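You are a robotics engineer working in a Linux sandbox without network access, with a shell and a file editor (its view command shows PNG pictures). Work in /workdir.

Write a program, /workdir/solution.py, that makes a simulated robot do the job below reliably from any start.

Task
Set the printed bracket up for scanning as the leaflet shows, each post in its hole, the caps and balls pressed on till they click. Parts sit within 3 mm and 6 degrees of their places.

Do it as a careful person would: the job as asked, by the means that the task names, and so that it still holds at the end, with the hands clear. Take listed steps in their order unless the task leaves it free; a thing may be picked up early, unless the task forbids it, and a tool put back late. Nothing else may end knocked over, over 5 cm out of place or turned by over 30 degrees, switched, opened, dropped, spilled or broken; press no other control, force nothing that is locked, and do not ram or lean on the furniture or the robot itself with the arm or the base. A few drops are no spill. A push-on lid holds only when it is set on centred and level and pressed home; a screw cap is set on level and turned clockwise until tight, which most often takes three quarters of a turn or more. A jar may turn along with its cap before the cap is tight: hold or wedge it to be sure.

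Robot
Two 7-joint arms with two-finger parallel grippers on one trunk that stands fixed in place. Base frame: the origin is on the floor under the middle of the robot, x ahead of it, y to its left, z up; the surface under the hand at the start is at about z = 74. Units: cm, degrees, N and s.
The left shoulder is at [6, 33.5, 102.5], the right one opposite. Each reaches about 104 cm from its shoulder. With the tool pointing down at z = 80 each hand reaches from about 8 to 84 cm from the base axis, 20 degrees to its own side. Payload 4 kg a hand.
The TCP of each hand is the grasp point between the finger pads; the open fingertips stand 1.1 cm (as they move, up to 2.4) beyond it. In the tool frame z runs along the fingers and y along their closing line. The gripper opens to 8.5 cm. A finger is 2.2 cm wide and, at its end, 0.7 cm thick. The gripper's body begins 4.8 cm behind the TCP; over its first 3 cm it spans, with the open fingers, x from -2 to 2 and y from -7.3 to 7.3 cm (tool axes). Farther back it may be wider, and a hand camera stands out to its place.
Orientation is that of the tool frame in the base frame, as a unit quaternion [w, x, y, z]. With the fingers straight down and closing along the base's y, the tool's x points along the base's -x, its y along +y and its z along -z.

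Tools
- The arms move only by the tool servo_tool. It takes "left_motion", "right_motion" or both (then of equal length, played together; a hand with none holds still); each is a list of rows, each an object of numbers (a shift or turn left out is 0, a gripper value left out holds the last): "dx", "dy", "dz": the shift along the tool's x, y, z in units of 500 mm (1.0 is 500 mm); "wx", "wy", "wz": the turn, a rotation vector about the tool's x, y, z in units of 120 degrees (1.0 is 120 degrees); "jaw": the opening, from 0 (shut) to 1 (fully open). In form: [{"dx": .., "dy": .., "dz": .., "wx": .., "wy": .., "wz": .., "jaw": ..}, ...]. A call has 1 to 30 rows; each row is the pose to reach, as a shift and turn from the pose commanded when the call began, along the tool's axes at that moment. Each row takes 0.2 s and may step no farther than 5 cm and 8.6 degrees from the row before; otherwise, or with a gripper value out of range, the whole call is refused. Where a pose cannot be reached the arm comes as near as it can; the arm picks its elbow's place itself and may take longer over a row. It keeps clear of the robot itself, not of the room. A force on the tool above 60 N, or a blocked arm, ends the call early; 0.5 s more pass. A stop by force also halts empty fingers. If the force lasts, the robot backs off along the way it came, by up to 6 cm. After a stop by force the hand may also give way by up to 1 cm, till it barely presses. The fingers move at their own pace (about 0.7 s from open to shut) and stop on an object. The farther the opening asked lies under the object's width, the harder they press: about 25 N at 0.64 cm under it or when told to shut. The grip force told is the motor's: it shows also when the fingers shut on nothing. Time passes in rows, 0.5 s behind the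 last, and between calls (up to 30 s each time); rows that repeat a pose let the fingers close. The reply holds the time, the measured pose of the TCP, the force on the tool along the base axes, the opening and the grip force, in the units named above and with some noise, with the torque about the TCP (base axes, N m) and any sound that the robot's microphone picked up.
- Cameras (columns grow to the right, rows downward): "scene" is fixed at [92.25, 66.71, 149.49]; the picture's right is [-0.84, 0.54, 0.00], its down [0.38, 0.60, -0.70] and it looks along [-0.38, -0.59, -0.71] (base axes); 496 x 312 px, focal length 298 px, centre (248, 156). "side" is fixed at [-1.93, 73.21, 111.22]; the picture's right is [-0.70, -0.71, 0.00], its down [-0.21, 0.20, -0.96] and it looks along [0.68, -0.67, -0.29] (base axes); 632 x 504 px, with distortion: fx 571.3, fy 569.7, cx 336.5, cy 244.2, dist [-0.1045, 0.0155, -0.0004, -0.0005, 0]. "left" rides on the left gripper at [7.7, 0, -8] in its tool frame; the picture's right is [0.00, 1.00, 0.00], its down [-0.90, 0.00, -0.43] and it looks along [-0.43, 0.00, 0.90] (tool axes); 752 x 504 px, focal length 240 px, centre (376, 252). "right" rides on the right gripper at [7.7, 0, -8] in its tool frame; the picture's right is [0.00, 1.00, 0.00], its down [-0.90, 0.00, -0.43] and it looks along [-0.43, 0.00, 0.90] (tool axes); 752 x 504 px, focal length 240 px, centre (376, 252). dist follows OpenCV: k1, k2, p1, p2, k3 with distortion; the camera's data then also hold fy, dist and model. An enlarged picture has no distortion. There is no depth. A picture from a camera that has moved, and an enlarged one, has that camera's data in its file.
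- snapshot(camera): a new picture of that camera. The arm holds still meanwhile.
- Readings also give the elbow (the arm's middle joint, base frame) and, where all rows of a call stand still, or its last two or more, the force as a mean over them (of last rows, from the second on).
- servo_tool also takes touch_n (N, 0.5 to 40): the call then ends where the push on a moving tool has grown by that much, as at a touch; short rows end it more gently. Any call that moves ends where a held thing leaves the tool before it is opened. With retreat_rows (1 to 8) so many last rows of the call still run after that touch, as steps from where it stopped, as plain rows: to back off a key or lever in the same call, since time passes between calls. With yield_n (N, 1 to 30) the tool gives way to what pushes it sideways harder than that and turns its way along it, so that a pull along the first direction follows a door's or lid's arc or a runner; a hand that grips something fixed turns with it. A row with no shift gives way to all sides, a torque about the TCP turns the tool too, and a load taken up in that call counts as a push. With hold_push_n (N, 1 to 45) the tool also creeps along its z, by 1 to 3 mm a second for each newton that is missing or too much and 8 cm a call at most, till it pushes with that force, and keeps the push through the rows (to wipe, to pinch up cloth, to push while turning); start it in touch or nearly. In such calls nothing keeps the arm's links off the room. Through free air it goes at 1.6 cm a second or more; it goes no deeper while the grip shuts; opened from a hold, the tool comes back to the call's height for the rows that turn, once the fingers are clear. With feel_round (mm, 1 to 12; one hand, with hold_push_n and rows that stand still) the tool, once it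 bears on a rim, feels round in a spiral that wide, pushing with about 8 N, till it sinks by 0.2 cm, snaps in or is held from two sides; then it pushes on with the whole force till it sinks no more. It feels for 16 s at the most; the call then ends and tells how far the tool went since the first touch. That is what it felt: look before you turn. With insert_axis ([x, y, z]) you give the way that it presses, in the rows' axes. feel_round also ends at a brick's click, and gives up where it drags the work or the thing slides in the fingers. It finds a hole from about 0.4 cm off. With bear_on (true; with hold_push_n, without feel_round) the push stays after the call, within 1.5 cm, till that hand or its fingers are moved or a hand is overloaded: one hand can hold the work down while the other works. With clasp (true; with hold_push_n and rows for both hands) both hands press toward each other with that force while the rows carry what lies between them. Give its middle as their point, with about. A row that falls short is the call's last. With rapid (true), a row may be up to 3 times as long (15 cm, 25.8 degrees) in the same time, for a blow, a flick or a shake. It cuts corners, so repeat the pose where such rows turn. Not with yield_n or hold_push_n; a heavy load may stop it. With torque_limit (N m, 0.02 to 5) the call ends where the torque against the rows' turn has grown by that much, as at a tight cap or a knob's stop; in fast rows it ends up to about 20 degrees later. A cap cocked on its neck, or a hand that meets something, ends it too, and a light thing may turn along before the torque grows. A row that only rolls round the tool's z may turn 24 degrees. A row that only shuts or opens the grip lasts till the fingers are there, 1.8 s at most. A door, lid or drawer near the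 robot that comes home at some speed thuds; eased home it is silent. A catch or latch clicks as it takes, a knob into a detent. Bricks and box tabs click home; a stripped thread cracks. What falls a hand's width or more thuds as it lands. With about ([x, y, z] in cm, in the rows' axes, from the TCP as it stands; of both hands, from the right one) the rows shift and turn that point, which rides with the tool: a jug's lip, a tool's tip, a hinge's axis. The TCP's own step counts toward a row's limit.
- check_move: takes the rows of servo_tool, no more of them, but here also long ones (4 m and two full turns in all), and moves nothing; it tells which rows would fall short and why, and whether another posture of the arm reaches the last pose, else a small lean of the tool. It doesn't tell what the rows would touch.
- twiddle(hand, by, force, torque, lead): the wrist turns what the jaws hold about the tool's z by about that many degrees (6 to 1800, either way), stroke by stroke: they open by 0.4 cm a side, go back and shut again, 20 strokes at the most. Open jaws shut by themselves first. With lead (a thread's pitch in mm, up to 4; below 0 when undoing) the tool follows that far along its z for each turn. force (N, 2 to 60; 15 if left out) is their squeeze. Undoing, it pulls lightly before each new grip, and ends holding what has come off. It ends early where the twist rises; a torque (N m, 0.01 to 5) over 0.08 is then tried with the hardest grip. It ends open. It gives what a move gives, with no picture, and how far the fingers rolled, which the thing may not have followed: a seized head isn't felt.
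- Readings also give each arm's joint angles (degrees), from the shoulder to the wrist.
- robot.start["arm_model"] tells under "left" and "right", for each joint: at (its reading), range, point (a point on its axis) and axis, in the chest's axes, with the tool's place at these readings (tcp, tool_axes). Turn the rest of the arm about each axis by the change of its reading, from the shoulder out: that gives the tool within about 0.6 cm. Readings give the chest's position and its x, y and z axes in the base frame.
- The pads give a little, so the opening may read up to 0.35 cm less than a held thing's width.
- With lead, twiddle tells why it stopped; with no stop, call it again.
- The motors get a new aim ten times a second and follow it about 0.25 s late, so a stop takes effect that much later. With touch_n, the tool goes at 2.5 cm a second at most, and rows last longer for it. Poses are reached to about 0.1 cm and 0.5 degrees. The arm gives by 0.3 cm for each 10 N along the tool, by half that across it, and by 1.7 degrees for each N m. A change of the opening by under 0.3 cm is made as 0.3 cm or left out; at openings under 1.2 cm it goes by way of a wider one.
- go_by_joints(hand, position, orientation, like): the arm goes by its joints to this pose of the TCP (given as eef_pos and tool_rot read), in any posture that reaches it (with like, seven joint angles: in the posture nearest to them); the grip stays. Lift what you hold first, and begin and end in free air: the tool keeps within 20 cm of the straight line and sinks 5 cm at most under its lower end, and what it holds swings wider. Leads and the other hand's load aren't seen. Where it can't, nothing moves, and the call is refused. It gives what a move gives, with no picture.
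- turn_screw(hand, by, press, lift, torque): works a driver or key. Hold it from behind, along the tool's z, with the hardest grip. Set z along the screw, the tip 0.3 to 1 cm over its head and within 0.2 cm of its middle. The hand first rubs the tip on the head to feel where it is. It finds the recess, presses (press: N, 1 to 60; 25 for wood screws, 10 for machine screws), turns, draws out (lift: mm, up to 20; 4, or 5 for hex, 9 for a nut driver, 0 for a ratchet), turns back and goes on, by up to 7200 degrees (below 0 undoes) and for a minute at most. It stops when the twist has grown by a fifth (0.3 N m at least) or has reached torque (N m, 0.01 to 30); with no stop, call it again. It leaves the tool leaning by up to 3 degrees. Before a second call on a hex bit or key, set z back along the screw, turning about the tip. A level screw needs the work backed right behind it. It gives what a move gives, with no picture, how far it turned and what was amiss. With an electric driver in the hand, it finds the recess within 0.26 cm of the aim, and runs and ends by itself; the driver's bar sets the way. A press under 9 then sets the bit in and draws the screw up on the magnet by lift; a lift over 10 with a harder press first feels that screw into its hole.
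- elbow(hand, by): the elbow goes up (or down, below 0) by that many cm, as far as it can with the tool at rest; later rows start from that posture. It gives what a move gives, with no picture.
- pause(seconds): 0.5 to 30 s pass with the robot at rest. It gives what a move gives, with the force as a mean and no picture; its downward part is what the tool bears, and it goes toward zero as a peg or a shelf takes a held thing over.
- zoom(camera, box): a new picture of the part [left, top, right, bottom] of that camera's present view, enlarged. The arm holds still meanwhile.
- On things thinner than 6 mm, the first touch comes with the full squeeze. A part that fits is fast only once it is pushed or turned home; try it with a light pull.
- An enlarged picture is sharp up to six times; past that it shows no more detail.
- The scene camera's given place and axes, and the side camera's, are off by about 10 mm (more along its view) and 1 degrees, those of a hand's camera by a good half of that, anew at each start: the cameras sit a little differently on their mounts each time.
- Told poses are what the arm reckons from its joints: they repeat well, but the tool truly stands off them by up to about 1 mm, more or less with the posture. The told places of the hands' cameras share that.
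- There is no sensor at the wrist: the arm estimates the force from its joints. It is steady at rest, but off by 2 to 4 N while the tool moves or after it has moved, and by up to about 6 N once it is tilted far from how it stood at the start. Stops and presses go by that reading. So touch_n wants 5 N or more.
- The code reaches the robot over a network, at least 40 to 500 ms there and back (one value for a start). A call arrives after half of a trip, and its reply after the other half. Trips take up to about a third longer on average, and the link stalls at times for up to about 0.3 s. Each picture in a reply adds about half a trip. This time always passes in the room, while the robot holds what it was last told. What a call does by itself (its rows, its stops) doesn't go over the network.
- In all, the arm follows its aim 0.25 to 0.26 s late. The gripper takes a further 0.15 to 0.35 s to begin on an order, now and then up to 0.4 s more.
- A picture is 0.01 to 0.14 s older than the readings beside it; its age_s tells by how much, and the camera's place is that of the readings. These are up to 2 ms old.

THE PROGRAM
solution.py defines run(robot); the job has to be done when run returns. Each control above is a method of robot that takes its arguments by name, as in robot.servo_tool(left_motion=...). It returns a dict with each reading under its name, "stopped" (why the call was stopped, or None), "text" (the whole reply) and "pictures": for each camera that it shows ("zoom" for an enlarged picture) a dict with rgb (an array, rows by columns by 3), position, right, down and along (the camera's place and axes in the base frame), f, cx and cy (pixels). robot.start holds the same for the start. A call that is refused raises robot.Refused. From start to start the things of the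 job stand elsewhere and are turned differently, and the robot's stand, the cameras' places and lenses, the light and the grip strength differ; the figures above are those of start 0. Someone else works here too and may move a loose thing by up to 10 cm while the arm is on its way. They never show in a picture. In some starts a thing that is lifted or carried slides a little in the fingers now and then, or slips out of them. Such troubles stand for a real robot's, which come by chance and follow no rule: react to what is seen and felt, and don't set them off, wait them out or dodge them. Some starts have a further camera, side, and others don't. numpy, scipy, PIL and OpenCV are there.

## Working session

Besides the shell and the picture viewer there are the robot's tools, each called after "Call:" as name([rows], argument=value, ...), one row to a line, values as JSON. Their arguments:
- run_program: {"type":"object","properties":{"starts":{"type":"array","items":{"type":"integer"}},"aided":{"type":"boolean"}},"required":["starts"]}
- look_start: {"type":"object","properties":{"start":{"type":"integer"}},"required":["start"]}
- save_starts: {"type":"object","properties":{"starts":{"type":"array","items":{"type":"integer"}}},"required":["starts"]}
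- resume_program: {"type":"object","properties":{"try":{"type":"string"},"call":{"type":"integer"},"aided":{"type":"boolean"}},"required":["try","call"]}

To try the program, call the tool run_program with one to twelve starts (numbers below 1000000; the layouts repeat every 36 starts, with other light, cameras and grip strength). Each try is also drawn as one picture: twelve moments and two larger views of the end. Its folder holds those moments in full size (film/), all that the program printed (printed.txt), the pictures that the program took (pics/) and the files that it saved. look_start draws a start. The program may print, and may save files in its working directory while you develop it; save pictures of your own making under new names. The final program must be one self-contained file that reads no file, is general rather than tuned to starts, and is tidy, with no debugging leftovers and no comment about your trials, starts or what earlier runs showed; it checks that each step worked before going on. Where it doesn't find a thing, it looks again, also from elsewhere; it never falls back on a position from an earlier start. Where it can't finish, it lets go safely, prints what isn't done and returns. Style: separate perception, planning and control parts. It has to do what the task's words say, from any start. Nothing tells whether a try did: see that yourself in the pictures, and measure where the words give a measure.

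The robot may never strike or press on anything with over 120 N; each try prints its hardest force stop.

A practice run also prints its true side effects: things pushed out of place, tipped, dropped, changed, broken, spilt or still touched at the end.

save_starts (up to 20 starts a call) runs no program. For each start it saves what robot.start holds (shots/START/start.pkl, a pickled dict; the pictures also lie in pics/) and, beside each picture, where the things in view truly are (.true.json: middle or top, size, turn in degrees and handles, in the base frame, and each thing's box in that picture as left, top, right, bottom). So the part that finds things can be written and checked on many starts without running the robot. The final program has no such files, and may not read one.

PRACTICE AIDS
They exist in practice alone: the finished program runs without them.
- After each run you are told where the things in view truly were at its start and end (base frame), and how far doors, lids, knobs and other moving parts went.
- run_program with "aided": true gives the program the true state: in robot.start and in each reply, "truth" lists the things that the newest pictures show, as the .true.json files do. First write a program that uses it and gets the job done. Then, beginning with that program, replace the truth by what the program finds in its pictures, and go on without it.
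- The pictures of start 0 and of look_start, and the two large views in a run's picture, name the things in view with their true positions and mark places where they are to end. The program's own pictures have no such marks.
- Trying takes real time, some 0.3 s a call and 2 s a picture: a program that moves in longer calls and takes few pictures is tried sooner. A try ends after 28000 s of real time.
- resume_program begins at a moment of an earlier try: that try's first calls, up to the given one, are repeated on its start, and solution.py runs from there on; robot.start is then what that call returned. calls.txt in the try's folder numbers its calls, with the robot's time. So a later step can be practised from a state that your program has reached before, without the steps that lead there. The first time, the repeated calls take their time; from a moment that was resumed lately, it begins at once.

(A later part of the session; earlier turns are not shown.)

```bash
cd /workdir && cat src/c_view.py
```

```text
# =============================================================================
# Perception
# =============================================================================

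def ramp(value, zero, one):
    return np.clip((value - zero) / (one - zero), 0, 1)


def sample(image, pixels):
    """Bilinear look-up at an array of (column, row) places."""
    grid = np.ascontiguousarray(pixels, np.float32).reshape(len(pixels), -1, 2)
    values = cv2.remap(image, grid, None, cv2.INTER_LINEAR, borderMode=cv2.BORDER_REPLICATE)
    return values.reshape(pixels.shape[:-1] + image.shape[2:])


class View:
    """A hand camera's picture, with the tool's pose and the camera's mount on the tool."""

    def __init__(self, picture, tool, opening, mount, table_colour):
        self.rgb = np.asarray(picture['rgb'], np.float32)
        self.focal = picture['f']
        self.middle = np.array([picture['cx'], picture['cy']]) - 0.5
        self.size = np.array(self.rgb.shape[1::-1])
        self.tool = tool
        self.frame = tool @ mount
        self.hand = [Thing(hand_in_view(round(opening, 1)), tool)]
        self.table_colour = table_colour
        self._maps = {}

    @property
    def eye(self):
        return self.frame[:3, 3]

    def project(self, points):
        local = (points - self.eye) @ self.frame[:3, :3]
        return local[..., :2] / np.maximum(local[..., 2:], 0.3) * self.focal + self.middle

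    def contains(self, pixels, border):
        return np.all((pixels > border) & (pixels < self.size - 1 - border), axis=-1)

    def scale(self, point):
        """Pixels to a cm at that point."""
        return self.focal / max((point - self.eye) @ self.frame[:3, 2], 1.0)

    @cached_property
    def smooth(self):
        return cv2.GaussianBlur(self.rgb, (0, 0), 0.8)

    @cached_property
    def tints(self):
        """Lightness, redness and blueness as logarithms, each against the bare table nearby."""
        log = np.log((self.smooth + 6) / (self.table_colour + 6)).astype(np.float32)
        light, red, blue = log[..., 1], log[..., 0] - log[..., 1], log[..., 2] - log[..., 1]
        bare = ((np.abs(red) < 0.05) & (np.abs(blue) < 0.07) & (light > -0.8)).astype(np.float32)
        total, weight = (cv2.GaussianBlur(cv2.resize(a, (47, 32), interpolation=cv2.INTER_AREA), (0, 0), 3)
                         for a in (light * bare, bare))
        return light - cv2.resize(total / (weight + 0.05), tuple(map(int, self.size))), red, blue

    def likeness(self, material):
        """How much each pixel looks like the material, from 0 to 1."""
        if material not in self._maps:
            light, red, blue = self.tints
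            cool = blue - red
            plain = ramp(cool, 0.6, 0.45) * ramp(np.abs(red), 0.35, 0.22) * ramp(blue, -0.3, -0.15)
            rules = {
                'blue': lambda: ramp(cool, 0.45, 0.75) * ramp(blue, 0.1, 0.3),
                'green': lambda: ramp(red, -0.22, -0.45) * ramp(blue, 0.15, 0.0),
                'red': lambda: ramp(red, 0.3, 0.55) * ramp(blue, -0.5, -0.25),
                'amber': lambda: ramp(blue, -0.17, -0.4) * ramp(red, -0.12, -0.02),
                'dark': lambda: ramp(light - cool, -0.6, -0.95) * plain,
                'white': lambda: ramp(cool + 0.3 * light, 0.08, 0.2) * ramp(light, -0.25, 0.0) * plain,
                'steel': lambda: ramp(cool, 0.05, 0.14) * ramp(light, -0.85, -0.55) * plain,
                'grey': lambda: ramp(cool, 0.1, 0.22) * plain,
                'table': lambda: ramp(np.abs(cool), 0.16, 0.09) * ramp(np.abs(red), 0.12, 0.07) * ramp(light, -1.1, -0.8),
                'ring': lambda: 2.5 * light,
                'any': lambda: np.zeros_like(light),
            }
            self._maps[material] = rules[material]().astype(np.float32)
        return self._maps[material]

    def over(self, area):
        """A mask that is 1 where the picture has this rectangle of the table's plane for its background."""
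        columns, rows = (np.arange(n, dtype=np.float32) - middle for n, middle in zip(self.size, self.middle))
        rays = [right * columns + down * rows[:, None] + along * self.focal for right, down, along in self.frame[:3, :3]]
        reach = (self.eye[2] - TABLE_Z) / np.maximum(-rays[2], 1e-3)
        x, y = (self.eye[i] + reach * rays[i] for i in (0, 1))
        return (x > area[0, 0]) & (x < area[1, 0]) & (y > area[0, 1]) & (y < area[1, 1])

    def open_area(self, things):
        """A mask that is 1 where neither the hand nor any of these things shows."""
        mask = np.ones(self.size[::-1], np.uint8)
        for thing in [*things, *self.hand]:
            for piece in thing.kind.pieces:
                points = apply(thing.frame, piece.corners)
                if ((points - self.eye) @ self.frame[:3, 2]).max() > 1:
                    pixels = np.clip(self.project(points), -30000, 30000)
                    cv2.fillConvexPoly(mask, cv2.convexHull(np.round(pixels).astype(np.int32)), 0)
        return cv2.erode(mask, np.ones((5, 5), np.uint8), borderValue=0).astype(np.float32)


@dataclass
class Edges:
    """Points on a thing's outlines as one view shows them; the normals point away from their material."""
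    points: np.ndarray
    normals: np.ndarray
    materials: np.ndarray

    def __getitem__(self, keep):
        return Edges(self.points[keep], self.normals[keep], self.materials[keep])


def first_hit(piece, frame, eye, targets):
    """Where the rays from the eye enter the piece, as a share of the way to their targets."""
    local = inverse(frame)
    origin = apply(local, eye)
    slope = (apply(local, targets) - origin) @ piece.planes[:, :3].T
    slope[np.abs(slope) < 1e-9] = 1e-9
    cross = -(piece.planes[:, :3] @ origin + piece.planes[:, 3]) / slope
    enter = np.where(slope < 0, cross, 0).max(1)
    leave = np.where(slope > 0, cross, np.inf).min(1)
    return np.where(enter < leave, enter, np.inf)


def trace(loop, pixels, spacing):
    """Points about a spacing apart along a closed outline, and the outward normals in the picture."""
    run = np.roll(pixels, -1, 0) - pixels
    length = np.clip(np.linalg.norm(run, axis=1), 1e-6, 600)
    ends = np.cumsum(length)
    count = int(np.clip(ends[-1] / spacing, 8, 160))
    along = (np.arange(count) + 0.5) * ends[-1] / count
    i = np.searchsorted(ends, along)
    share = (1 - (ends[i] - along) / length[i])[:, None]
    sense = np.sign(np.sum(pixels[:, 0] * run[:, 1] - pixels[:, 1] * run[:, 0]))
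    return loop[i] * (1 - share) + np.roll(loop, -1, 0)[i] * share, sense * unit(run[i])[:, ::-1] * [1, -1]


def visible_edges(thing, view, blockers=(), spacing=4.0, border=3):
    """The outlines of a thing that neither it nor the blockers hide, in its own frame."""
    kind, frame = thing.kind, thing.frame
    parts = []
    for index, piece in enumerate(kind.pieces):
        pixels = view.project(apply(frame, piece.corners))
        hull = cv2.convexHull(pixels.astype(np.float32), returnPoints=False)[:, 0]
        parts.append((*trace(piece.corners[hull], pixels[hull], spacing), piece.material, index))
    for mark in kind.marks:
        if mark.facing * (apply(inverse(frame), view.eye)[2] - mark.outline[0, 2]) > 1.5:
            points, normals = trace(mark.outline, view.project(apply(frame, mark.outline)), spacing)
            parts.append((points, -normals if mark.hole else normals, mark.material, -1))
    counts = [len(part[0]) for part in parts]
    edges = Edges(np.concatenate([part[0] for part in parts]), np.concatenate([part[1] for part in parts]),
                  np.repeat([part[2] for part in parts], counts))
    owner = np.repeat([part[3] for part in parts], counts)
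    world = apply(frame, edges.points)
    beside = world + 0.04 * edges.normals @ view.frame[:3, :2].T
    in_front = 1 - 0.15 / np.linalg.norm(world - view.eye, axis=1)
    keep = view.contains(view.project(world), border) & ((world - view.eye) @ view.frame[:3, 2] > 2)
    for index, piece in enumerate(kind.pieces):
        if len(parts) > 1:
            hit = first_hit(piece, frame, view.eye, beside)
            same = (edges.materials == piece.material) & (owner >= 0)
            keep &= (owner == index) | ~((hit < in_front) | (same & np.isfinite(hit)))
    for other in blockers:
        sight = unit(other.centre - view.eye)
        near = keep & (np.linalg.norm(np.cross(unit(world - view.eye), sight), axis=1)
                       * np.linalg.norm(other.centre - view.eye) < other.kind.radius + 0.2)
        for piece in other.kind.pieces if near.any() else ():
            keep[near] &= first_hit(piece, other.frame, view.eye, beside[near]) > in_front[near]
    return edges[keep]


def contrast(view, edges, pixels, offset):
    """How much more each edge's material shows inside it than outside; pixels may have leading axes."""
    out = np.zeros(pixels.shape[:-1], np.float32)
    for material in np.unique(edges.materials):
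        of = edges.materials == material
        depth = np.clip(0.1 * view.focal / (view.eye[2] - TABLE_Z), 0.8, offset) if material == 'ring' else offset
        inner, outer = (pixels[..., of, :] + side * depth * edges.normals[of] for side in (-1, 1))
        inside, outside = sample(view.likeness(material), inner), sample(view.likeness(material), outer)
        if material == 'dark':
            outside = outside * ramp(sample(view.tints[0], outer) - sample(view.tints[0], inner), 0.45, 0.1)
        out[..., of] = np.minimum(inside - outside, 1)
    return out


def match_edges(view, edges, frame, reach):
    """For each edge point, the place across it where the picture changes as it should, and a weight."""
    pixels = view.project(apply(frame, edges.points))
    steps = np.arange(-reach - 2, reach + 2.01, 0.5)
    line = pixels[None] + steps[:, None, None] * edges.normals
    colour = sample(view.smooth, line)
    change = np.zeros(line.shape[:2])
    change[1:-1] = np.linalg.norm(colour[2:] - colour[:-2], axis=2)
    fitting = np.maximum(contrast(view, edges, line, 2.5), 0.25)
    merit = np.sqrt(change) * fitting * np.exp(-0.5 * (steps[:, None] / (1.2 * reach)) ** 2)
    best, each = merit[4:-4].argmax(0) + 4, np.arange(len(pixels))
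    window = best + np.arange(-2, 3)[:, None]
    best = window[change[window, each].argmax(0), each]
    left, peak, right = (change[best + k, each] for k in (-2, 0, 2))
    bend = 2 * peak - left - right
    shift = steps[best] + np.clip(0.5 * (right - left) / np.maximum(bend, 1e-3), -1, 1)
    weight = ramp(peak, 3, 12) * ramp(fitting[best, each], 0, 0.5) * (bend > 0)
    return np.sum(pixels * edges.normals, axis=1) + shift, weight


def fit(thing, views, axes, spread, first_reach, blockers=()):
    """Move a thing so that its outlines meet the pictures' edges.

    spread: how far it may be off along and about the given axes; first_reach: how many pixels
    off an edge may be. Returns the thing and the share of its outlines that the pictures bear out.
    The last unknown lets all outlines swell, so that blur or a slightly other size is not taken for depth.
    """
    anchor = pose(thing.centre, axes)
    local = inverse(anchor) @ thing.frame
    basis = np.diag(np.asarray(spread, float))[:, np.flatnonzero(spread)]
    state, support = np.zeros(basis.shape[1] + 1), 0.0
    slack = max(1.3, 0.02 * views[0].scale(thing.centre))

    def place(values):
        return anchor @ nudge(basis @ values[:-1]) @ local

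    for reach in np.geomspace(first_reach, 2, int(2.3 * np.log(first_reach)) + 1):
        now = Thing(thing.kind, place(state))
        found = []
        for view in views:
            edges = visible_edges(now, view, [*blockers, *view.hand])
            if len(edges.points):
                found.append((view, edges, *match_edges(view, edges, now.frame, reach + abs(state[-1]) * slack)))
        if not found:
            return now, 0.0
        weight = np.concatenate([item[3] for item in found])

        def misses(values):
            frame = place(values)
            return np.concatenate([np.sum(v.project(apply(frame, e.points)) * e.normals, axis=1) - goal
                                   for v, e, goal, _ in found]) + 0.5 * slack * values[-1]

        miss, ones = misses(state), np.eye(len(state))
        slopes = np.stack([(misses(state + 0.01 * step) - miss) / 0.01 for step in ones], 1)
        change = np.zeros(len(state))
        for tolerance in np.array([1, 0.5, 0.3, 0.2, 0.2]) * reach:
            trust = 0.5 * weight / (1 + ((miss + slopes @ change) / tolerance) ** 2) ** 2
            change = -np.linalg.solve(slopes.T @ (trust[:, None] * slopes) + ones, slopes.T @ (trust * miss) + state)
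        state = state + change
        counted = np.where(np.isin(np.concatenate([item[1].materials for item in found]), ('any', 'steel')), 0.3, 1.0)
        support = np.sum(counted * (weight > 0.3) * (np.abs(miss + slopes @ change) < slack)) / (counted.sum() + 5)
    return Thing(thing.kind, place(state)), support
```

```bash
cd /workdir && cat src/d_search.py
```

```text
def outline_contrast(kind, frame, shifts, views, masks):
    """For each shift of the frame, how much the kind's colours start at its outlines, and how many points tell."""
    total, count = np.zeros((2, len(shifts)))
    for view, mask in zip(views, masks):
        scale = view.scale(apply(frame, kind.heart))
        edges = visible_edges(Thing(kind, frame), view, spacing=max(3.0, 0.07 * kind.radius * scale), border=-200)
        edges = edges[~np.isin(edges.materials, ('any', 'ring'))]
        if len(edges.points):
            pixels = view.project(apply(frame, edges.points) + shifts[:, None])
            weight = sample(mask, pixels) * np.where(edges.materials == kind.material, 1.0, 0.5)
            offset = max(1.5, scale * np.clip(0.05 * kind.radius, 0.2, 0.45))
            total += np.sum(weight * contrast(view, edges, pixels, offset), axis=1)
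            count += weight.sum(1)
    return total, count + 6


def outline_score(thing, views, masks):
    total, count = outline_contrast(thing.kind, thing.frame, np.zeros((1, 3)), views, masks)
    return max(total[0] / count[0], 0.0)


def grid_about(span, step):
    """Level shifts up to a span, which may differ along x and y."""
    ticks = [np.arange(-n, n + 1) * step for n in np.round(np.ones(2) * span / step)]
    return np.stack(np.meshgrid(*ticks, [0.0]), -1).reshape(-1, 3)


def best_nearby(thing, span, yaws, views, masks):
    """The thing at the level shift and the turn about its heart that the views bear out best."""
    shifts = grid_about(span, np.clip(thing.kind.radius / 16, 0.2, 0.7))
    options = []
    for yaw in yaws:
        turned = thing.turned(Z, yaw).frame
        total, count = outline_contrast(thing.kind, turned, shifts, views, masks)
        evidence = total - 0.15 * count
        options.append((evidence.max(), shifted(turned, shifts[evidence.argmax()])))
    return Thing(thing.kind, max(options, key=lambda option: option[0])[1])


def share_seen(material, points, views, masks):
    """For a grid of points, the summed likeness to the material and the number of views that show each."""
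    votes, count = np.zeros((2,) + points.shape[:2], np.float32)
    for view, mask in zip(views, masks):
        pixels = view.project(points)
        shown = sample(mask, pixels)
        votes += shown * sample(view.likeness(material), pixels)
        count += shown
    return votes, count


SURE, LIKELY, FAINT = 0.6, 0.35, 0.15   # merits of a sighting


def table_grid(area, step):
    return np.stack(np.meshgrid(*[np.arange(a, b, step) for a, b in np.transpose(area)], [TABLE_Z]), -1)[:, :, 0]


def find_table_colour(view):
    """The colour of the bare table: the commonest hue over its area, at the usual lightness."""
    pixels = view.project(table_grid(WITHIN_TABLE, 1.0))
    colours = np.log(sample(view.smooth, pixels)[sample(view.open_area([]), pixels) > 0.9] + 1)
    hues = colours[:, [0, 2]] - colours[:, [1]]
    alike = max(KDTree(hues).query_ball_point(hues[::10], 0.04), key=len)
    return np.exp(np.median(colours[alike], axis=0))


def find_table(views):
    """The lowest and the highest corner of the table top, less a narrow border."""
    grid = table_grid([(-10, -110), (140, 110)], 0.5)
    votes, count = share_seen('table', grid, views, [view.open_area([]) for view in views])
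    evidence = cv2.boxFilter((votes - 0.5 * count) / (count + 0.1), -1, tuple(int(n) for n in TABLE_SIZE / 0.5))
    middle = np.clip(grid.reshape(-1, 3)[evidence.argmax(), :2],
                     WITHIN_TABLE[1] - TABLE_SIZE / 2, WITHIN_TABLE[0] + TABLE_SIZE / 2)
    return middle + np.array([[-1], [1]]) * (TABLE_SIZE / 2 - 1.5)


def blur(image, width):
    return cv2.GaussianBlur(image, (0, 0), width)


def yaws_of(kind, tilt):
    if kind is LEAFLET:
        return np.arange(-15, 16, 3)
    period = kind.period if tilt % 180 == 0 else 360
    return np.arange(0, period or 1, 6 if kind.radius > 5 else 20)


def settle(thing, views, blockers, askew=False):
    """Fit a thing that rests on a level top, or one that may lie askew at any height."""
    may_turn = thing.kind.period > 0 or 20 < thing.tilt < 160
    spread = [0.4, 0.4, 0.4, 10, 10, 10] if askew else [0.5, 0.5, 0.03, 0, 0, 6 * may_turn]
    scale = max(view.scale(thing.centre) for view in views)
    return fit(thing, views, np.eye(3), spread, np.clip(0.45 * scale, 6, 16), blockers)


def askew_guesses(thing, views, masks, floor):
    """The thing at the few places nearby and the turns of any sort that the views bear out best."""
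    kind = thing.kind
    if kind.period:
        turns = product(range(-90, 90, 15), range(-36, 37, 12), (-8, 0, 8))
    else:
        step = 15 if kind.radius > 4 else 30
        turns = product(range(0, 360, step), range(-90, 91, step), [0])
    level = grid_about(2.8, 0.4)
    shifts = np.concatenate([level + height * Z for height in np.arange(0, 4.5, 0.4)])
    options = []
    for angles in turns:
        axes = thing.frame[:3, :3] @ Rotation.from_euler('XYZ', angles, degrees=True).as_matrix()
        frame = pose(thing.centre, axes) @ pose(-np.array(kind.heart))
        frame = shifted(frame, (floor - lowest(frame, kind.corners)) * Z)
        total, count = outline_contrast(kind, frame, shifts, views, masks)
        evidence = total - 0.15 * count
        options.append((evidence.max(), shifted(frame, shifts[evidence.argmax()])))
    return [Thing(kind, frame) for _, frame in sorted(options, key=lambda option: -option[0])[:10]]


def right_way_round(thing, view, blockers):
    """A cap or a lying part, turned end for end if a close view bears that out better."""
    if (abs(thing.tilt - 90) > 10 and thing.kind is not CAP) or thing.kind.period or view.scale(thing.centre) < 30:
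        return thing
    fits = [settle(start, [view], blockers) for start in (thing, thing.end_for_end())]
    return fits[1][0] if fits[1][1] > fits[0][1] + 0.02 else thing


def face_stripe(plate, views):
    """The plate, turned round if its stripe shows on the other side."""
    def stripe_seen(frame):
        band = [[(x, y, 0) for x in np.linspace(-9, 9, 19)] for y in np.linspace(-9.7, -7.3, 9)]
        return sum(sample(view.likeness('amber') * view.open_area([]), view.project(apply(frame, band))).max(0).sum()
                   for view in views)
    return Thing(PLATE, max(plate.frame, plate.frame @ pose(rotation=turn(Z, 180)), key=stripe_seen))


def is_over(block, points):
    return np.all(np.abs(apply(inverse(block.frame), points)[..., :2]) < block.kind.corners.max(0)[:2], axis=-1)


class World:
    """What is known of the table: the things that stand loose on it, and the parts already seated."""

    def __init__(self, loose=(), seated=(), table=WITHIN_TABLE):
        self.loose = list(loose)
        self.seated = list(seated)
        self.table = table
        self.carried = None   # the kind of the part that a hand holds

    def without(self, thing):
        """The world less one loose thing; without the plate, what is seated on it stays where it was."""
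        loose = [other for other in self.loose if other is not thing]
        if thing.kind is PLATE:
            return World(loose + self.seated_things(), [], self.table)
        return World(loose, self.seated, self.table)

    def all_of(self, kind):
        return [thing for thing in self.loose if thing.kind is kind]

    @property
    def plate(self):
        return next(iter(self.all_of(PLATE)), None)

    def seated_things(self):
        return [Thing(seat.kind, seat.frame(self.plate)) for seat in self.seated if self.plate]

    def things(self):
        return self.loose + self.seated_things()

    def next_to_take(self, kind):
        """The loose parts of a kind; if some lie on the plate, where they are in the way, only those."""
        things = self.all_of(kind)
        return [thing for thing in things if self.plate and is_over(self.plate, thing.centre)] or things

    def missing(self, kind):
        due = 1 if kind in SURROUNDINGS else sum(seat.kind is kind and seat not in self.seated for seat in SEATS)
        return due - len(self.all_of(kind)) - (kind is self.carried)

    def floor(self, points):
        """The height of the table, plate or rack under each point."""
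        height = np.full(points.shape[:-1], TABLE_Z)
        for block in self.loose:
            if block.kind.holes:
                height[is_over(block, points)] = apply(block.frame, block.kind.holes[0])[2]
        return height

    def in_hole(self, thing):
        return thing.tilt < 5 and thing.frame[2, 3] < self.floor(thing.centre[None])[0] - PEG_LENGTH / 2

    def masks(self, kind, views, racks=False):
        """For each view, where no known thing could be taken for this kind; racks count only if asked."""
        alike = [thing for thing in self.things() if thing.kind is LEAFLET or (thing.kind is DRUM and kind is BALL)
                 or (thing.kind.material == kind.material and (racks or kind.holes or not thing.kind.holes))]
        return [view.open_area(alike) * (kind is LEAFLET or view.over(self.table)) for view in views]

    def seeds(self, kind, tilt, views, masks):
        """Frames at which the views agree on a patch of the kind's material, each with how far it may be off."""
        resting = kind.resting(tilt)
        if kind is LEAFLET:
            return [(shifted(resting, (86, 0, TABLE_Z)), np.array([10, 26]))]
        size = np.linalg.norm(apply(resting, kind.corners)[:, :2], axis=1).max() / 2
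        step = np.clip(size / 4, 0.3, 1.0)
        floor = table_grid(self.table, step)
        if kind in PARTS:
            floor[..., 2] = self.floor(floor)
        votes, count = share_seen(kind.material, floor + apply(resting, kind.heart), views, masks)
        share = votes / (count + 0.3)
        patch = blur(share, size / step) - 0.6 * blur(share, 2.5 * size / step)
        peaks = (patch == cv2.dilate(patch, np.ones((7, 7)))) & (patch > 0.03)
        order = np.argsort(-patch[peaks])[:self.missing(kind) + (2 if size > 2 else 5)]
        return [(shifted(resting, point), 0.6 + 0.8 * size) for point in floor[peaks][order]]

    def hole_seeds(self, kind, views, masks):
        """Frames of a pegged part in the holes over which the views show its material."""
        blocks = [block for block in self.loose if block.kind.holes]
        feet = np.array([apply(block.frame, hole) - PEG_LENGTH * Z for block in blocks for hole in block.kind.holes])
        if not len(feet):
            return []
        votes, count = share_seen(kind.material, feet[None] + kind.heart, views, masks)
        share = votes[0] / (count[0] + 0.3)
        return [(pose(feet[i]), 0.2) for i in np.argsort(-share)[:10] if share[i] > 0.3]

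    def candidates(self, kind, tilt, views):
        """Things of this kind that the views may show at this tilt, each with a merit from 0 to 1."""
        masks = self.masks(kind, views)
        found = []
        seeds = self.seeds(kind, tilt, views, self.masks(kind, views, racks=True))
        if kind.has_peg and tilt == 0:
            seeds += self.hole_seeds(kind, views, masks)
        for frame, span in seeds:
            thing = Thing(kind, frame)
            around = thing.centre + grid_about(span, np.min(span) / 2)
            worth = [min(view.scale(thing.centre), 15) * sample(mask, view.project(around)[None]).mean() ** 2
                     for view, mask in zip(views, masks)]
            chosen = [i for i in np.argsort(worth)[::-1][:8 if kind is LEAFLET else 4] if worth[i] > 0.2]
            some, their_masks = [views[i] for i in chosen], [masks[i] for i in chosen]
            thing = best_nearby(thing, span, yaws_of(kind, tilt), some, their_masks)
            if outline_score(thing, some, their_masks) > 0.1:
                found.append(self.appraise(face_stripe(thing, some) if kind is PLATE else thing, some, their_masks))
        return found

    def appraise(self, thing, views, masks, trust=0.0, askew=False):
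        """Fit a thing to the views; its merit joins how well edges and colours bear it out, or trust for the colours."""
        thing, support = settle(thing, views, self.things(), askew)
        return np.sqrt(max(outline_score(thing, views, masks), trust) * support), thing

    def search(self, views, kinds=SURROUNDINGS + PARTS, least=LIKELY + 0.1):
        """Look in the views for every thing of these kinds whose place is not known."""
        for kind in kinds:
            found = []
            for tilt in kind.tilts:
                if len(apart([item for item in found if item[0] > SURE])) < self.missing(kind):
                    found += self.candidates(kind, tilt, views)
            self.loose += apart([item for item in found if item[0] > least])[:max(self.missing(kind), 0)]

    def refind(self, thing, view):
        """Bring a loose thing's pose up to date from a view; forget it and return False if it is gone."""
        others = self.without(thing)
        masks = others.masks(thing.kind, [view])
        yaws = np.arange(0, 360, 15) if thing.kind is BALL and thing.tilt > 20 else [0]
        starts = [thing, best_nearby(thing, 0.8, yaws, [view], masks)]
        merit, seen = max((others.appraise(start, [view], masks, 0.22) for start in starts), key=lambda item: item[0])
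        if merit > LIKELY:
            thing.frame = right_way_round(seen, view, others.things()).frame
        else:
            self.loose.remove(thing)
        return merit > LIKELY

    def study(self, thing, views):
        """From close views of several sides, find how a fallen part lies, on a level top or against other things."""
        self.loose.remove(thing)
        kind, masks = thing.kind, self.masks(thing.kind, views)
        floor = self.floor(thing.centre + grid_about(2, 1)).min()
        found = [self.appraise(guess, views, masks, askew=True) for guess in askew_guesses(thing, views, masks, floor)]
        found += [(merit + 0.08, seen) for tilt in kind.tilts for merit, seen in self.candidates(kind, tilt, views)]
        self.loose += [Thing(kind, seen.frame, astray=True)
                       for seen in apart([item for item in found if item[0] > LIKELY])[:1]]

    def update(self, view, target=None):
        """Check the target and every loose thing that a wide view shows well; search for those that have moved."""
        for thing in list(self.loose):
            others = [other for other in self.things() if not other.kind.holes
                      and np.linalg.norm(other.centre - view.eye) < np.linalg.norm(thing.centre - view.eye)]
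            pixels = view.project(0.7 * thing.skin + 0.3 * thing.centre)[None]
            shown, bare = (sample(image, pixels).mean() for image in (view.open_area(others), view.likeness('table')))
            in_plain_sight = thing.kind is not LEAFLET and shown > 0.85 and view.scale(thing.centre) > 6
            if thing is target or (in_plain_sight and bare > 0.6):
                self.refind(thing, view)
        self.search([view])


def apart(found):
    """The things among (merit, thing) pairs that overlap no better one, the best first."""
    kept = []
    for _, thing in sorted(found, key=lambda item: -item[0]):
        if all(np.linalg.norm((thing.centre - other.centre)[:2]) > 0.7 * thing.kind.radius for other in kept):
            kept.append(thing)
    return kept


def sight_holes(view, plate):
    """The plate's holes that a view shows and their places in the picture, found with a rough camera pose."""
    mask = view.open_area([])
    seen = best_nearby(plate, 4.2, (-3, 0, 3), [view], [mask])
    seen, _ = fit(seen, [view], np.eye(3), [1, 1, 1, 0, 0, 2], 10)
    seen, support = fit(seen, [view], np.eye(3), [0.5, 0.5, 0.5, 1, 1, 1], 3)
    pixels = view.project(apply(seen.frame, HOLES))
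    shown = (sample(mask, pixels[None])[0] > 0.9) & (support > 0.7)
    return np.array(HOLES)[shown], pixels[shown]


def remount(views, mount):
    for view in views:
        view.frame = view.tool @ mount


def calibrate(views, told):
    """From one hand's views, two of them over the plate: the camera's true mount and the plate, or None."""
    guesses = []
    for depth in (0, -1.6, 1.6):
        mount = told @ pose(depth * Z)
        remount(views, mount)
        guesses += [(*found, mount) for view in views[:2] for found in World().candidates(PLATE, 0, [view])]
    if not guesses:
        return None
    _, plate, rough = max(guesses, key=lambda guess: guess[0])
    remount(views, rough)
    sightings = [(view, *sight_holes(view, plate)) for view in views]
    sightings = [sighting for sighting in sightings if len(sighting[1]) >= 10]
    spread = np.array([1.0] * 3 + [0.8] * 3 + [2, 2, 0.03, 0.05, 0.05, 3])

    def unpack(values):
        return rough @ nudge(values[:6] * spread[:6]), plate.frame @ nudge(values[6:] * spread[6:])

    def misses(values):
        mount, frame = unpack(values)
        rows = [values]
        for view, holes, pixels in sightings:
            as_seen = apply(view.frame @ inverse(view.tool @ mount) @ frame, holes)
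            rows.append((view.project(as_seen) - pixels).ravel() / (0.1 * view.scale(plate.centre)))
        return np.concatenate(rows)

    solution = least_squares(misses, np.zeros(12), loss='soft_l1')
    if len(sightings) < 3 or np.std(solution.fun[12:]) > 1:
        return None
    mount, frame = unpack(solution.x)
    remount(views, mount)
    return mount, Thing(PLATE, frame)


def first_unless_bettered(fits, least):
    """The thing of the first fit, or of another that is clearly better borne out; None below the least support."""
    thing, support = max(fits, key=lambda item: item[1] + 0.1 * (item is fits[0]))
    return thing if support > least else None


def find_in_hand(held, view):
    """Fit a held part, which may have slid, mostly down, or turned in the plane of the pads; None if it doesn't show."""
    kind, closing = held.kind, view.tool[:3, 1]
    level = unit(np.cross(closing, Z))
    axes = np.stack([level, closing, np.cross(level, closing)], 1)
    pivot = apply(view.tool, (0, 0, fingertip(kind.width) - 1.1))
    slides = grid_about((0.6, 1.5), 0.15)[:, [0, 2, 1]]
    mask = view.open_area([])
    starts = []
    for angle in range(-24, 25, 6):
        turned = pose(pivot, turn(closing, angle)) @ shifted(held.frame, -pivot)
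        scores = np.divide(*outline_contrast(kind, turned, slides @ axes.T, [view], [mask]))
        scores -= np.linalg.norm(slides * [0.2, 0, 0.04], axis=1) + 0.003 * abs(angle)
        starts.append((scores.max(), shifted(turned, axes @ slides[scores.argmax()])))
    slid = max(starts, key=lambda item: item[0])[1]
    fits = [fit(held, [view], axes, [0.06, 0.1, 0.1, 1, 2, 2], 20)]
    if kind is BALL:
        rolled = [fit(held.turned(level, angle), [view], axes, [0.06, 0.1, 0.1, 5, 2, 5], 20) for angle in (0, -10, 10)]
        fits = [max(fits + rolled, key=lambda item: item[1])]
    if kind is REST_POST:
        fits.append(fit(held.end_for_end(), [view], axes, [0.06, 0.1, 0.1, 1, 2, 2], 20))
    fits += [fit(Thing(kind, frame), [view], axes, [0.1, 0.1, 0.3, 1, 5, 3], 20)
             for frame in (slid, shifted(held.frame, -0.4 * Z), shifted(held.frame, -0.8 * Z))]
    return first_unless_bettered(fits, 0.35)


def find_plate_nearby(world, view, held=()):
    """Fit the plate in a close view; None if it is not about where it was."""
    seen, support = fit(world.plate, [view], np.eye(3), [0.3, 0.3, 0.1, 0.1, 0.1, 0.5], 20,
                        [*held, *world.seated_things()])
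    return seen if support > 0.45 else None


def find_on_seat(world, seat, view):
    """Fit a part that should stand on its seat, or nearly; None if it doesn't show there."""
    plate = find_plate_nearby(world, view) or world.plate
    others = [Thing(other.kind, other.frame(plate)) for other in world.seated if other is not seat]
    starts = [(0, [0.1, 0.1, 0.1, 1, 1, 1], max(0.2 * view.scale(plate.centre), 4)),
              (seat.kind.entry, [0.4, 0.4, 0.4, 8, 8, 3], 20)]
    fits = [fit(Thing(seat.kind, shifted(seat.frame(plate), height * Z)), [view], np.eye(3), spread, reach, others)
            for height, spread, reach in starts]
    thing = first_unless_bettered(fits, 0.45)
    return thing and Thing(seat.kind, world.plate.frame @ inverse(plate.frame) @ thing.frame)
```

```bash
cd /workdir && cat src/e_plan.py
```

```text
# =============================================================================
# Planning
# =============================================================================

class Kinematics:
    """One arm's joints, solved with the third joint (the elbow's swing) held still."""

    def __init__(self, model, chest):
        self.at = np.array(model['at'], float)
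        self.limits = np.array(model['range'], float)
        self.points = apply(chest, model['point'])
        self.axes = unit(np.array(model['axis']) @ chest[:3, :3].T)
        self.tool = chest @ pose(model['tcp'], Rotation.from_matrix(np.array(model['tool_axes']).T).as_matrix())
        self.shoulder = self.points[1]
        self.wrist_in_tool = apply(inverse(self.tool), self.points[5])
        roll, bend = turn(self.axes[4], -self.at[4]), turn(self.axes[5], -self.at[5])
        self.straight_wrist = roll @ bend @ turn(self.axes[6], -self.at[6]) @ self.tool[:3, :3]
        hinge = roll @ self.axes[5]
        self.wrist_basis = np.stack([np.cross(hinge, self.axes[4]), hinge, self.axes[4]], 1)
        self.last_sign = np.sign(roll @ bend @ self.axes[6] @ self.axes[4])

    def _upper_arm(self, q):
        """The forearm's turn, the wrist's place, and how that place moves with the joints 1, 2 and 4."""
        rotation, point = np.tile(np.eye(3), (len(q), 1, 1)), np.tile(self.points[0], (len(q), 1))
        points, axes = [], []
        for j, following in enumerate((1, 2, 3, 5)):
            points.append(point)
            axes.append(rotation @ self.axes[j])
            rotation = rotation @ turn(self.axes[j], q[:, j] - self.at[j])
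            point = point + rotation @ (self.points[following] - self.points[j])
        return rotation, point, np.cross(axes, point - np.array(points))[[0, 1, 3]].transpose(1, 0, 2)

    def solve(self, tools, swing_angle):
        """Joint angles for an array of tool poses, and each one's margin to the limits in degrees."""
        tools = np.reshape(tools, (-1, 4, 4))
        goal = tools[:, :3, :3] @ self.wrist_in_tool + tools[:, :3, 3]
        q = np.tile([0.0, 45.0, swing_angle, 60.0, 0, 0, 0], (len(goal), 1))
        for _ in range(10):
            _, wrist, slopes = self._upper_arm(q)
            step = np.linalg.solve(slopes @ np.swapaxes(slopes, 1, 2) + np.eye(3), slopes @ (goal - wrist)[..., None])[..., 0]
            q[:, [0, 1, 3]] += np.clip(np.degrees(step), -25, 25)
            q[:, 3] = np.maximum(q[:, 3], self.limits[3, 0])
        rotation, wrist, _ = self._upper_arm(q)
        m = np.swapaxes(rotation, 1, 2) @ tools[:, :3, :3] @ self.straight_wrist.T
        m = self.wrist_basis.T @ m @ self.wrist_basis
        q[:, 4] = np.degrees(np.arctan2(m[:, 1, 2], m[:, 0, 2]))
        q[:, 5] = np.degrees(np.arccos(np.clip(m[:, 2, 2], -1, 1)))
        q[:, 6] = self.last_sign * np.degrees(np.arctan2(m[:, 2, 1], -m[:, 2, 0]))
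        margin = np.minimum(q - self.limits[:, 0], self.limits[:, 1] - q).min(1)
        margin = np.minimum(margin, q[:, 5] - 10)
        return q, np.where(np.linalg.norm(goal - wrist, axis=1) < 0.2, margin, -99.0)

    def drawn_in(self, tool, reach=67.0):
        """The pose, moved level toward the shoulder until the wrist is within easy reach."""
        wrist = apply(tool, self.wrist_in_tool) - self.shoulder
        excess = np.linalg.norm(wrist[:2]) - np.sqrt(reach ** 2 - wrist[2] ** 2)
        return shifted(tool, -unit(wrist * [1, 1, 0]) * max(excess, 0))


YAWS = np.arange(0, 360, 30)
PITCHES = (0, 10, -10, 20, -20, 30, -30, 38, -38, 45, -45, 52, -52)
EASINGS = np.array([(x, 0, z) for x in (0, -0.5, 0.5) for z in (0, -0.4, -0.75)])   # for grasps in a tight place
CAMERA = np.array([7.7, 0, -8])
HAND_BOUNDS = np.array([(15.0, -72.0, TABLE_Z + 0.1), (100.0, 74.0, 200.0)])
RELEASE_SPARE = 0.9
SHOVE = 2.5
AWKWARD = 6.0   # the cost of a transfer above which a stopover is tried
HIGH = 102.0
SWEEP = np.array([0, 1.5, 3, 5.5, 9])[:, None] * Z


def hand_boxes(opening):
    """The hand as boxes; its body is given more room than the fingers."""
    return np.concatenate([finger_boxes(opening), BODY_BOXES + np.array([-0.5, 0.5])[:, None]])


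def box_corners(boxes):
    return np.where(np.indices((2, 2, 2)).reshape(3, -1).T, boxes[:, None, 1], boxes[:, None, 0]).reshape(-1, 3)


def clearance(tools, boxes, points, enough=2.0):
    """How near the boxes come to the points at any of these poses; 0 if they leave the room over the table."""
    corners, least = box_corners(boxes), enough
    low, high = corners.min(0) - enough, corners.max(0) + enough
    for tool in tools:
        placed = apply(tool, corners)
        if np.any(placed < HAND_BOUNDS[0]) or np.any(placed > HAND_BOUNDS[1]):
            return 0.0
        local = apply(inverse(tool), points)
        local = local[np.all((local > low) & (local < high), axis=1), None]
        gaps = np.maximum(np.maximum(boxes[:, 0] - local, local - boxes[:, 1]), 0)
        least = np.linalg.norm(gaps, axis=2).min(initial=least)
    return least


def obstacle_points(things):
    return np.concatenate([thing.skin for thing in things])


def tip_corners(width):
    """The outer corners of the fingertips in the tool's frame."""
    return np.array([(x, side * (width / 2 + 0.7), fingertip(width)) for x in (-1.1, 1.1) for side in (-1, 1)])


def pads_round(point, width, yaws, easings):
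    """Tool poses of every pitch that have the middle of the pads at the point, but for the easings."""
    axes = tool_axes(*np.meshgrid(yaws, PITCHES)).reshape(-1, 1, 3, 3)
    return (pose(point, axes) @ pose(easings - (fingertip(width) - 1.1) * Z)).reshape(-1, 4, 4)


def raised_off(floor, tools, width, away=Z):
    """The tool poses, moved away as far as it takes to keep the fingertips off the floor."""
    return shifted(tools, np.maximum(floor + 0.28 - lowest(tools, tip_corners(width)), 0)[:, None] * away / away[2])


def count_between_pads(tools, width, points):
    local = (points - tools[:, None, :3, 3]) @ tools[:, :3, :3]
    return np.sum((np.abs(local[..., 0]) < 0.95) & (local[..., 2] < fingertip(width) - 0.15), axis=1)


def side_grasps(thing, floor):
    """Tool poses that close across a part, each with a cost; a long one may be taken with a lean about its length."""
    kind = thing.kind
    standing = abs(thing.frame[2, 2]) > 0.9
    length = thing.frame[:3, 0 if kind is STRAP else 2]
    if standing and kind is not STRAP:
        yaws, leans = np.arange(0, 360, 15), [0]
    else:
        yaws, leans = heading(length) + np.array([0, 180]), [0, 11, -11] + [22, -22] * (not standing)
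    grips, easings = ([*kind.grips, *kind.core[-5::-12]], EASINGS) if thing.astray else (kind.grips, EASINGS[:1])
    tools = []
    for grip in apply(thing.frame, grips):
        level = pads_round(grip, kind.width, yaws, easings)
        too_low = kind.finger_floor - lowest(inverse(thing.frame) @ level, tip_corners(kind.width) * [1, 0, 1])
        level = shifted(level, np.maximum(too_low, 0)[:, None] * thing.frame[:3, 2])
        for lean in leans:
            leaning = pose(grip, turn(length, lean)) @ shifted(level, -grip)
            tools.append(raised_off(floor, leaning, kind.width, Z if standing else turn(length, lean) @ Z))
    tools = np.concatenate(tools)
    hold = firmness(tools, thing)
    return [(tool, 2 * thing.astray * (1 - share)) for tool, share in zip(tools, hold) if share > 0.2]


def firmness(tools, thing):
    """How well the pads take a part from these poses, from 0 to 1."""
    kind = thing.kind
    local = inverse(tools) @ thing.frame
    if kind is STRAP:
        return 1.0 * (np.abs(local[:, 1, 1]) > 0.9)
    if kind is BALL:
        centre = local[:, :3, :3] @ kind.heart + local[:, :3, 3]
        collar_shows = angle_between(CAMERA - centre, local[:, :3, 2]) > 40
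        return collar_shows * (np.abs(centre[:, 0]) < 0.95) * ramp(fingertip(kind.width) - centre[:, 2], 0.25, 0.65)
    return ramp(count_between_pads(tools, kind.width, apply(thing.frame, kind.core)), 0, 15)


def end_grasps(thing, floor):
    """Tool poses that close on the two ends of a fallen part that is short enough, each with a cost."""
    kind = thing.kind
    if not thing.astray or kind.period or kind.length > JAW_SPAN - 2 or abs(thing.tilt - 90) > 15:
        return []
    middle = apply(thing.frame, kind.length / 2 * Z)
    tools = pads_round(middle, kind.length, heading(thing.frame[:3, 2]) + np.array([90, 270]), EASINGS)
    tools = raised_off(floor, tools, kind.length)
    ends = apply(thing.frame, [*circle(0.2), *circle(0.2, kind.length)])
    return [(tool, 1.5) for tool in tools[count_between_pads(tools, kind.length, ends) == len(ends)]]


def alike_frames(kind, frame):
    """The frames in which a part stands just as it does in this one."""
    return frame @ pose(rotation=turn(Z, np.arange(0, 360, kind.period or 15)))


def resting_frames(kind, tilt, spot):
    """Frames of a part that rests at that tilt on a spot, turned every way."""
    return pose(spot, turn(Z, YAWS)) @ kind.resting(tilt)


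def nearest_alike(kind, goal, frame):
    """The frame that is alike to the goal and turned least from the given one."""
    spin = heading((goal[:3, :3].T @ swing(frame[:3, 2], goal[:3, 2]) @ frame[:3, 0]))
    return goal @ pose(rotation=turn(Z, kind.period * np.round(spin / kind.period) if kind.period else spin))


def difference(kind, a, b):
    """The distance and the angle between two frames of a part, leaving out turns that do not show."""
    b = nearest_alike(kind, b, a)
    return np.linalg.norm(apply(a, kind.heart) - apply(b, kind.heart)), np.linalg.norm(to_rotvec(a[:3, :3].T @ b[:3, :3]))


def sits_on(seat, thing, plate):
    """Whether no corner of the part is far from where the seat would have it."""
    due = nearest_alike(seat.kind, seat.frame(plate), thing.frame)
    off = np.linalg.norm(apply(thing.frame, seat.kind.corners) - apply(due, seat.kind.corners), axis=1)
    return off.max() < 0.5 and thing.tilt < 7


def follow_thing(tool, thing, before):
    """The tool pose that stands to the thing as this one stood to its earlier frame."""
    return nearest_alike(thing.kind, thing.frame, before) @ inverse(before) @ tool


def centred(kind, in_hand):
    """A part's frame in the tool's once the pads have pushed it to the middle and squared it."""
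    by_ends = kind.width_as_held(in_hand) != kind.width
    grip = min(apply(in_hand, [kind.length / 2 * Z] if by_ends else [*kind.grips, *kind.core]), key=np.linalg.norm)
    if by_ends or kind is STRAP:
        across = in_hand[:3, 2 if by_ends else 1]
        in_hand = pose(grip, swing(across, np.sign(across[1]) * Y)) @ shifted(in_hand, -grip)
    elif kind is not BALL:
        in_hand = pose(grip, swing(in_hand[:3, 2], in_hand[:3, 2] * [1, 0, 1])) @ shifted(in_hand, -grip)
    return shifted(in_hand, -grip[1] * Y)


@dataclass
class Transfer:
    """How one hand takes a thing to a goal, or to a stopover on the table."""
    thing: Thing
    side: str
    grasp: np.ndarray
    opening: float
    cost: float
    stopover: np.ndarray = None


class Planner:
    """Chooses hands, grasps and paths that the arms can reach without touching anything."""

    def __init__(self, readings):
        chest = pose(readings['chest position'], np.array(readings['chest axes']).T)
        self.arms = {side: Kinematics(readings['arm_model'][side], chest) for side in SIDES}
        self.readings = readings

    def pose_costs(self, side, tools, lift=8):
        """Lower for poses that are upright and, also if lifted, well within the joints' ranges; infinite out of reach."""
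        joints, margin = self.arms[side].solve([tools, shifted(tools, lift * Z)], 0)
        joints, margin = joints[:len(tools)], margin.reshape(2, -1).min(0)
        across = np.maximum(-SIDES[side] * tools[:, 1, 3] - 15, 0)
        roll = np.abs(joints[:, 6] - self.readings[f'{side}_joint angles'][6])
        cost = ((angle_between(tools[:, :3, 2], -Z) / 30) ** 2 + (np.maximum(35 - margin, 0) / 20) ** 2
                + across / 8 + roll / 500)
        return np.where((margin > 8) & (across < 18), cost, np.inf)

    @staticmethod
    def crowding(tool, opening, points):
        """Lower where the hand has more room on its way straight down to the pose; infinite if it has none."""
        boxes = hand_boxes(opening)
        in_reach = points[points[:, 2] > apply(tool, box_corners(boxes))[:, 2].min() - 0.22]
        room = clearance(shifted(np.tile(tool, (len(SWEEP), 1, 1)), SWEEP), boxes, in_reach, 1.2)
        return 3 * (1.2 - room) ** 2 if room > 0.2 else np.inf

    def best_pose(self, tools, costs, opening, points):
        """The whole cost and the best one of these tool poses, or infinity and None."""
        best = (np.inf, None)
        for i in np.argsort(costs):
            if costs[i] >= best[0] - 0.1:
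                break
            cost = costs[i] + self.crowding(tools[i], opening, points)
            if cost < best[0]:
                best = (cost, tools[i])
        return best

    def placing(self, side, kind, in_hand, goals, points):
        """The cost and the tool pose for bringing a part held like this to the best of the goal frames.

        Where the fingers would reach the table first, the part is let go a little over it.
        """
        tools, opening = goals @ inverse(in_hand), kind.width_as_held(in_hand) + RELEASE_SPARE
        drop = np.clip(TABLE_Z + 0.15 - lowest(tools, tip_corners(opening)), 0, 0.7)
        return self.best_pose(shifted(tools, drop[:, None] * Z), self.pose_costs(side, tools) + 3 * drop, opening, points)

    def pressing(self, seat, world, at_work):
        """The hand and the tool pose for pressing on a seated part with shut fingertips; a tilted tool uses their edge."""
        top = apply(seat.frame(world.plate), seat.kind.corners[:, 2].max() * Z)
        axes = tool_axes(*np.meshgrid(np.arange(0, 360, 15), PITCHES[:7])).reshape(-1, 3, 3)
        contact = fingertip(0) * Z - 1.0 * np.sign(axes[:, 2, :1].round(3)) * X
        tools = pose(top - (axes @ contact[..., None])[..., 0], axes)
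        points, tilts = obstacle_points(world.things()), angle_between(axes[:, :, 2], -Z)
        options = {side: self.best_pose(shifted(tools, 0.5 * Z), self.pose_costs(side, tools, 3) + tilts / 12, 0, points)
                   for side in SIDES}
        side = min(options, key=lambda side: options[side][0] + 0.7 * (side != at_work))
        return None if options[side][1] is None else (side, shifted(options[side][1], -0.5 * Z))

    def shoving(self, thing, world):
        """The hand and the two tool poses between which its shut fingertips shove a part into the open, or None."""
        skin, points = thing.skin, obstacle_points(world.without(thing).things())
        height = skin[:, 2].max() - 0.3 * np.ptp(skin[:, 2])
        upper, walls = skin[skin[:, 2] > height], KDTree(points[points[:, 2] > skin[:, 2].min() + 0.4])
        best = (np.inf, None)
        for ahead in circle(1, count=24):
            room = np.mean([min(walls.query(skin + distance * ahead)[0].min(), 2) for distance in (0.5, 1.5, SHOVE)])
            behind = (upper.mean(0) - upper) @ ahead
            touch = (upper.mean(0) - behind.max() * ahead) * [1, 1, 0] + height * Z
            axes = tool_axes(*np.meshgrid(heading(ahead) + np.arange(0, 360, 90), PITCHES)).reshape(-1, 3, 3)
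            tips = tip_corners(0) @ np.swapaxes(axes, 1, 2)
            tools = pose(touch - tips.mean(1) - (np.ptp(tips @ ahead, axis=1)[:, None] / 2 + 0.6) * ahead, axes)
            tools = shifted(tools, (height - lowest(tools, tip_corners(0)))[:, None] * Z)
            stroke = (SHOVE + 0.6) * ahead
            swept = np.concatenate([skin, *(points - share * stroke for share in (0, 0.33, 0.67, 1))])
            for side in SIDES:
                costs = self.pose_costs(side, tools) + 3 * (2 - room) + 0.5 * np.ptp(behind)
                cost, tool = self.best_pose(tools, np.where(costs < best[0], costs, np.inf), 0, swept)
                if cost < best[0]:
                    best = (cost, (side, tool, shifted(tool, stroke)))
        return best[1]

    def lookout(self, side, x, y, yaw):
        """A tool pose high over a place on the table, leaning toward it if it lies beyond easy reach."""
        out = SIDES[side]
        tool = pose((np.clip(x, 38, 70), out * np.clip(out * y, -20, 50), TABLE_Z + 24), tool_axes(yaw))
        place = self.arms[side].drawn_in(tool)[:3, 3]
        beyond = ((x, y, 0) - place) * [1, 1, 0]
        return pose(place, swing(-Z, unit(beyond) * max(np.linalg.norm(beyond) - 10, 0) - 24 * Z) @ tool[:3, :3])

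    def ways_to_grip(self, thing, world):
        """The (cost, side, tool pose) of every grasp of a thing that an arm reaches, the best first."""
        floor = world.floor(thing.centre[None])[0]
        grasps = side_grasps(thing, floor) + end_grasps(thing, floor)
        tools = np.array([tool for tool, _ in grasps])
        ways = [(cost + extra + 7 * abs(tool[2, 1]), side, tool) for side in SIDES if grasps
                for (tool, extra), cost in zip(grasps, self.pose_costs(side, tools)) if cost < np.inf]
        return sorted(ways, key=lambda way: way[0])

    def transfer(self, thing, goals, world):
        """The best way to take a thing to one of the goal frames in one go, or None."""
        kind = thing.kind
        points = obstacle_points(world.without(thing).things())
        best, bound, placings = None, np.inf, {}
        for cost, side, tool in self.ways_to_grip(thing, world):
            if cost >= bound - 0.1:
                break
            in_hand = centred(kind, inverse(tool) @ thing.frame)
            width = kind.width_as_held(in_hand)
            hold = (side, *in_hand[:3, 0 if kind.period else 2:].round(1).ravel())
            if hold not in placings:
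                placings[hold] = self.placing(side, kind, in_hand, goals, points)[0]
            for spare, penalty in ((1.8, 0.0), (0.9, 1.0)):
                total = cost + placings[hold] + penalty
                if total < bound:
                    total += self.crowding(tool, width + spare, points)
                if total < bound:
                    best, bound = Transfer(thing, side, tool, width + spare, total), total
        return best

    @staticmethod
    def free_spots(kind, world, count):
        """So many places on the table in front of the robot with room round them, the best first."""
        spots = table_grid([(38, -42), (67, 43)], 3).reshape(-1, 3)
        room = KDTree(obstacle_points(world.things())[:, :2]).query(spots[:, :2])[0] - kind.radius
        cost = np.maximum(9 - room, 0) ** 2 + np.abs(spots[:, 1]) + 0.5 * np.abs(spots[:, 0] - 50)
        chosen = []
        for i in np.argsort(cost):
            if room[i] > 1.5 and all(np.linalg.norm(spots[i] - spot) > 12 for spot in chosen):
                chosen.append(spots[i])
        return chosen[:count]

    def staging(self, thing, goals, world, onward_limit):
        """A transfer to a stopover on the table from which the thing can go on at less than that cost, or None."""
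        kind, others = thing.kind, world.without(thing)
        points = obstacle_points(others.things())
        if all(self.crowding(tool, kind.width_as_held(inverse(tool) @ thing.frame) + 0.9, points) == np.inf
               for *_, tool in self.ways_to_grip(thing, world)):
            return None
        for spot in self.free_spots(kind, others, 4):
            for tilt, tipping in sorted(zip(kind.tilts, kind.tipping), key=lambda pair: abs(pair[0] - thing.tilt)):
                onward = np.array([way.cost if (way := self.transfer(Thing(kind, frame), goals, others)) else np.inf
                                   for frame in resting_frames(kind, tilt, spot)[:None if tilt or kind.period else 1]])
                good = np.resize((onward < min(onward.min() + 0.8, onward_limit)) | (thing.tilt > 150), len(YAWS))
                frames = [alike_frames(kind, frame) for past in {0, tipping}
                          for frame in resting_frames(kind, tilt + past, spot)[good]]
                way = self.transfer(thing, np.concatenate(frames), world) if frames else None
                if way:
                    way.stopover = np.concatenate(frames)
                    return way
        return None

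    def way_to_seat(self, seat, world):
        """The best transfer that brings a part to the seat, or to a stopover if that is much easier; else None."""
        goals = alike_frames(seat.kind, seat.frame(world.plate))
        things = world.next_to_take(seat.kind)
        direct = min(filter(None, (self.transfer(thing, goals, world) for thing in things)),
                     key=lambda way: way.cost, default=None)
        if direct and direct.cost < AWKWARD:
            return direct
        limit = direct.cost - 1.5 if direct else np.inf
        return next(filter(None, (self.staging(thing, goals, world, limit) for thing in things)), direct)

    def route(self, side, start, goal, swing_angle, boxes, points):
        """Poses up, across and down from start to goal that the arm can follow, or None."""
        arm = self.arms[side]
        depth = max(-(box_corners(boxes) @ end[2, :3]).min() for end in (start, goal))
        lowest = TABLE_Z + 7 + depth if np.linalg.norm((start - goal)[:2, 3]) > 5 else 0
        for room, lift in product((1.3, 0.5), (0, 2.5, 5, 8, 12, 16, 21)):
            height = max(min(start[2, 3], goal[2, 3]), lowest) + lift
            first, last = (at_height(end, max(end[2, 3], height)) for end in (start, goal))
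            middle = (first[:3, 3] + last[:3, 3]) / 2
            outward = (middle - arm.shoulder) * [1, 1, 0]
            inner = middle - unit(outward) * max(np.linalg.norm(outward) - 48, 0)
            for stops in ([], [pose(inner, first[:3, :3]), pose(inner, last[:3, :3])]):
                for winding in (0, -360, 360):
                    corners = [first, *stops, last]
                    across = np.concatenate([blend(a, b, winding * (i == len(stops) // 2))
                                             for i, (a, b) in enumerate(zip(corners, corners[1:]))])
                    joints, margin = arm.solve(np.concatenate([[first], across]), swing_angle)
                    if margin[1:].min() > min(3, margin[0]) - 0.1 > -50 and np.abs(np.diff(joints, axis=0)).max() < 45:
                        if clearance(across, boxes, points) > room:
                            return np.concatenate([blend(start, first), across, blend(last, goal)])
                        break
        return None


def at_height(frame, height):
    return shifted(frame, (height - frame[2, 3]) * Z)


def blend(start, goal, winding=0, step=3.0):
    """Poses from start to goal that ease in and out; the turn about the vertical is made by itself."""
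    yaw, last_yaw = heading(start[:3, 1]), heading(goal[:3, 1])
    spin = wrap(last_yaw - yaw) + winding
    lean = turn(Z, -yaw) @ start[:3, :3]
    tip = to_rotvec(lean.T @ turn(Z, -last_yaw) @ goal[:3, :3])
    shift = goal[:3, 3] - start[:3, 3]
    count = int(max(np.linalg.norm(shift) / step, np.hypot(spin, np.linalg.norm(tip)) / 5.2)) + 1
    share = np.arange(1, count + 1) / count
    share = (share ** 2 * (3 - 2 * share))[:, None]
    return pose(start[:3, 3] + share * shift, turn(Z, yaw + spin * share[:, 0]) @ lean @ from_rotvec(share * tip))
```

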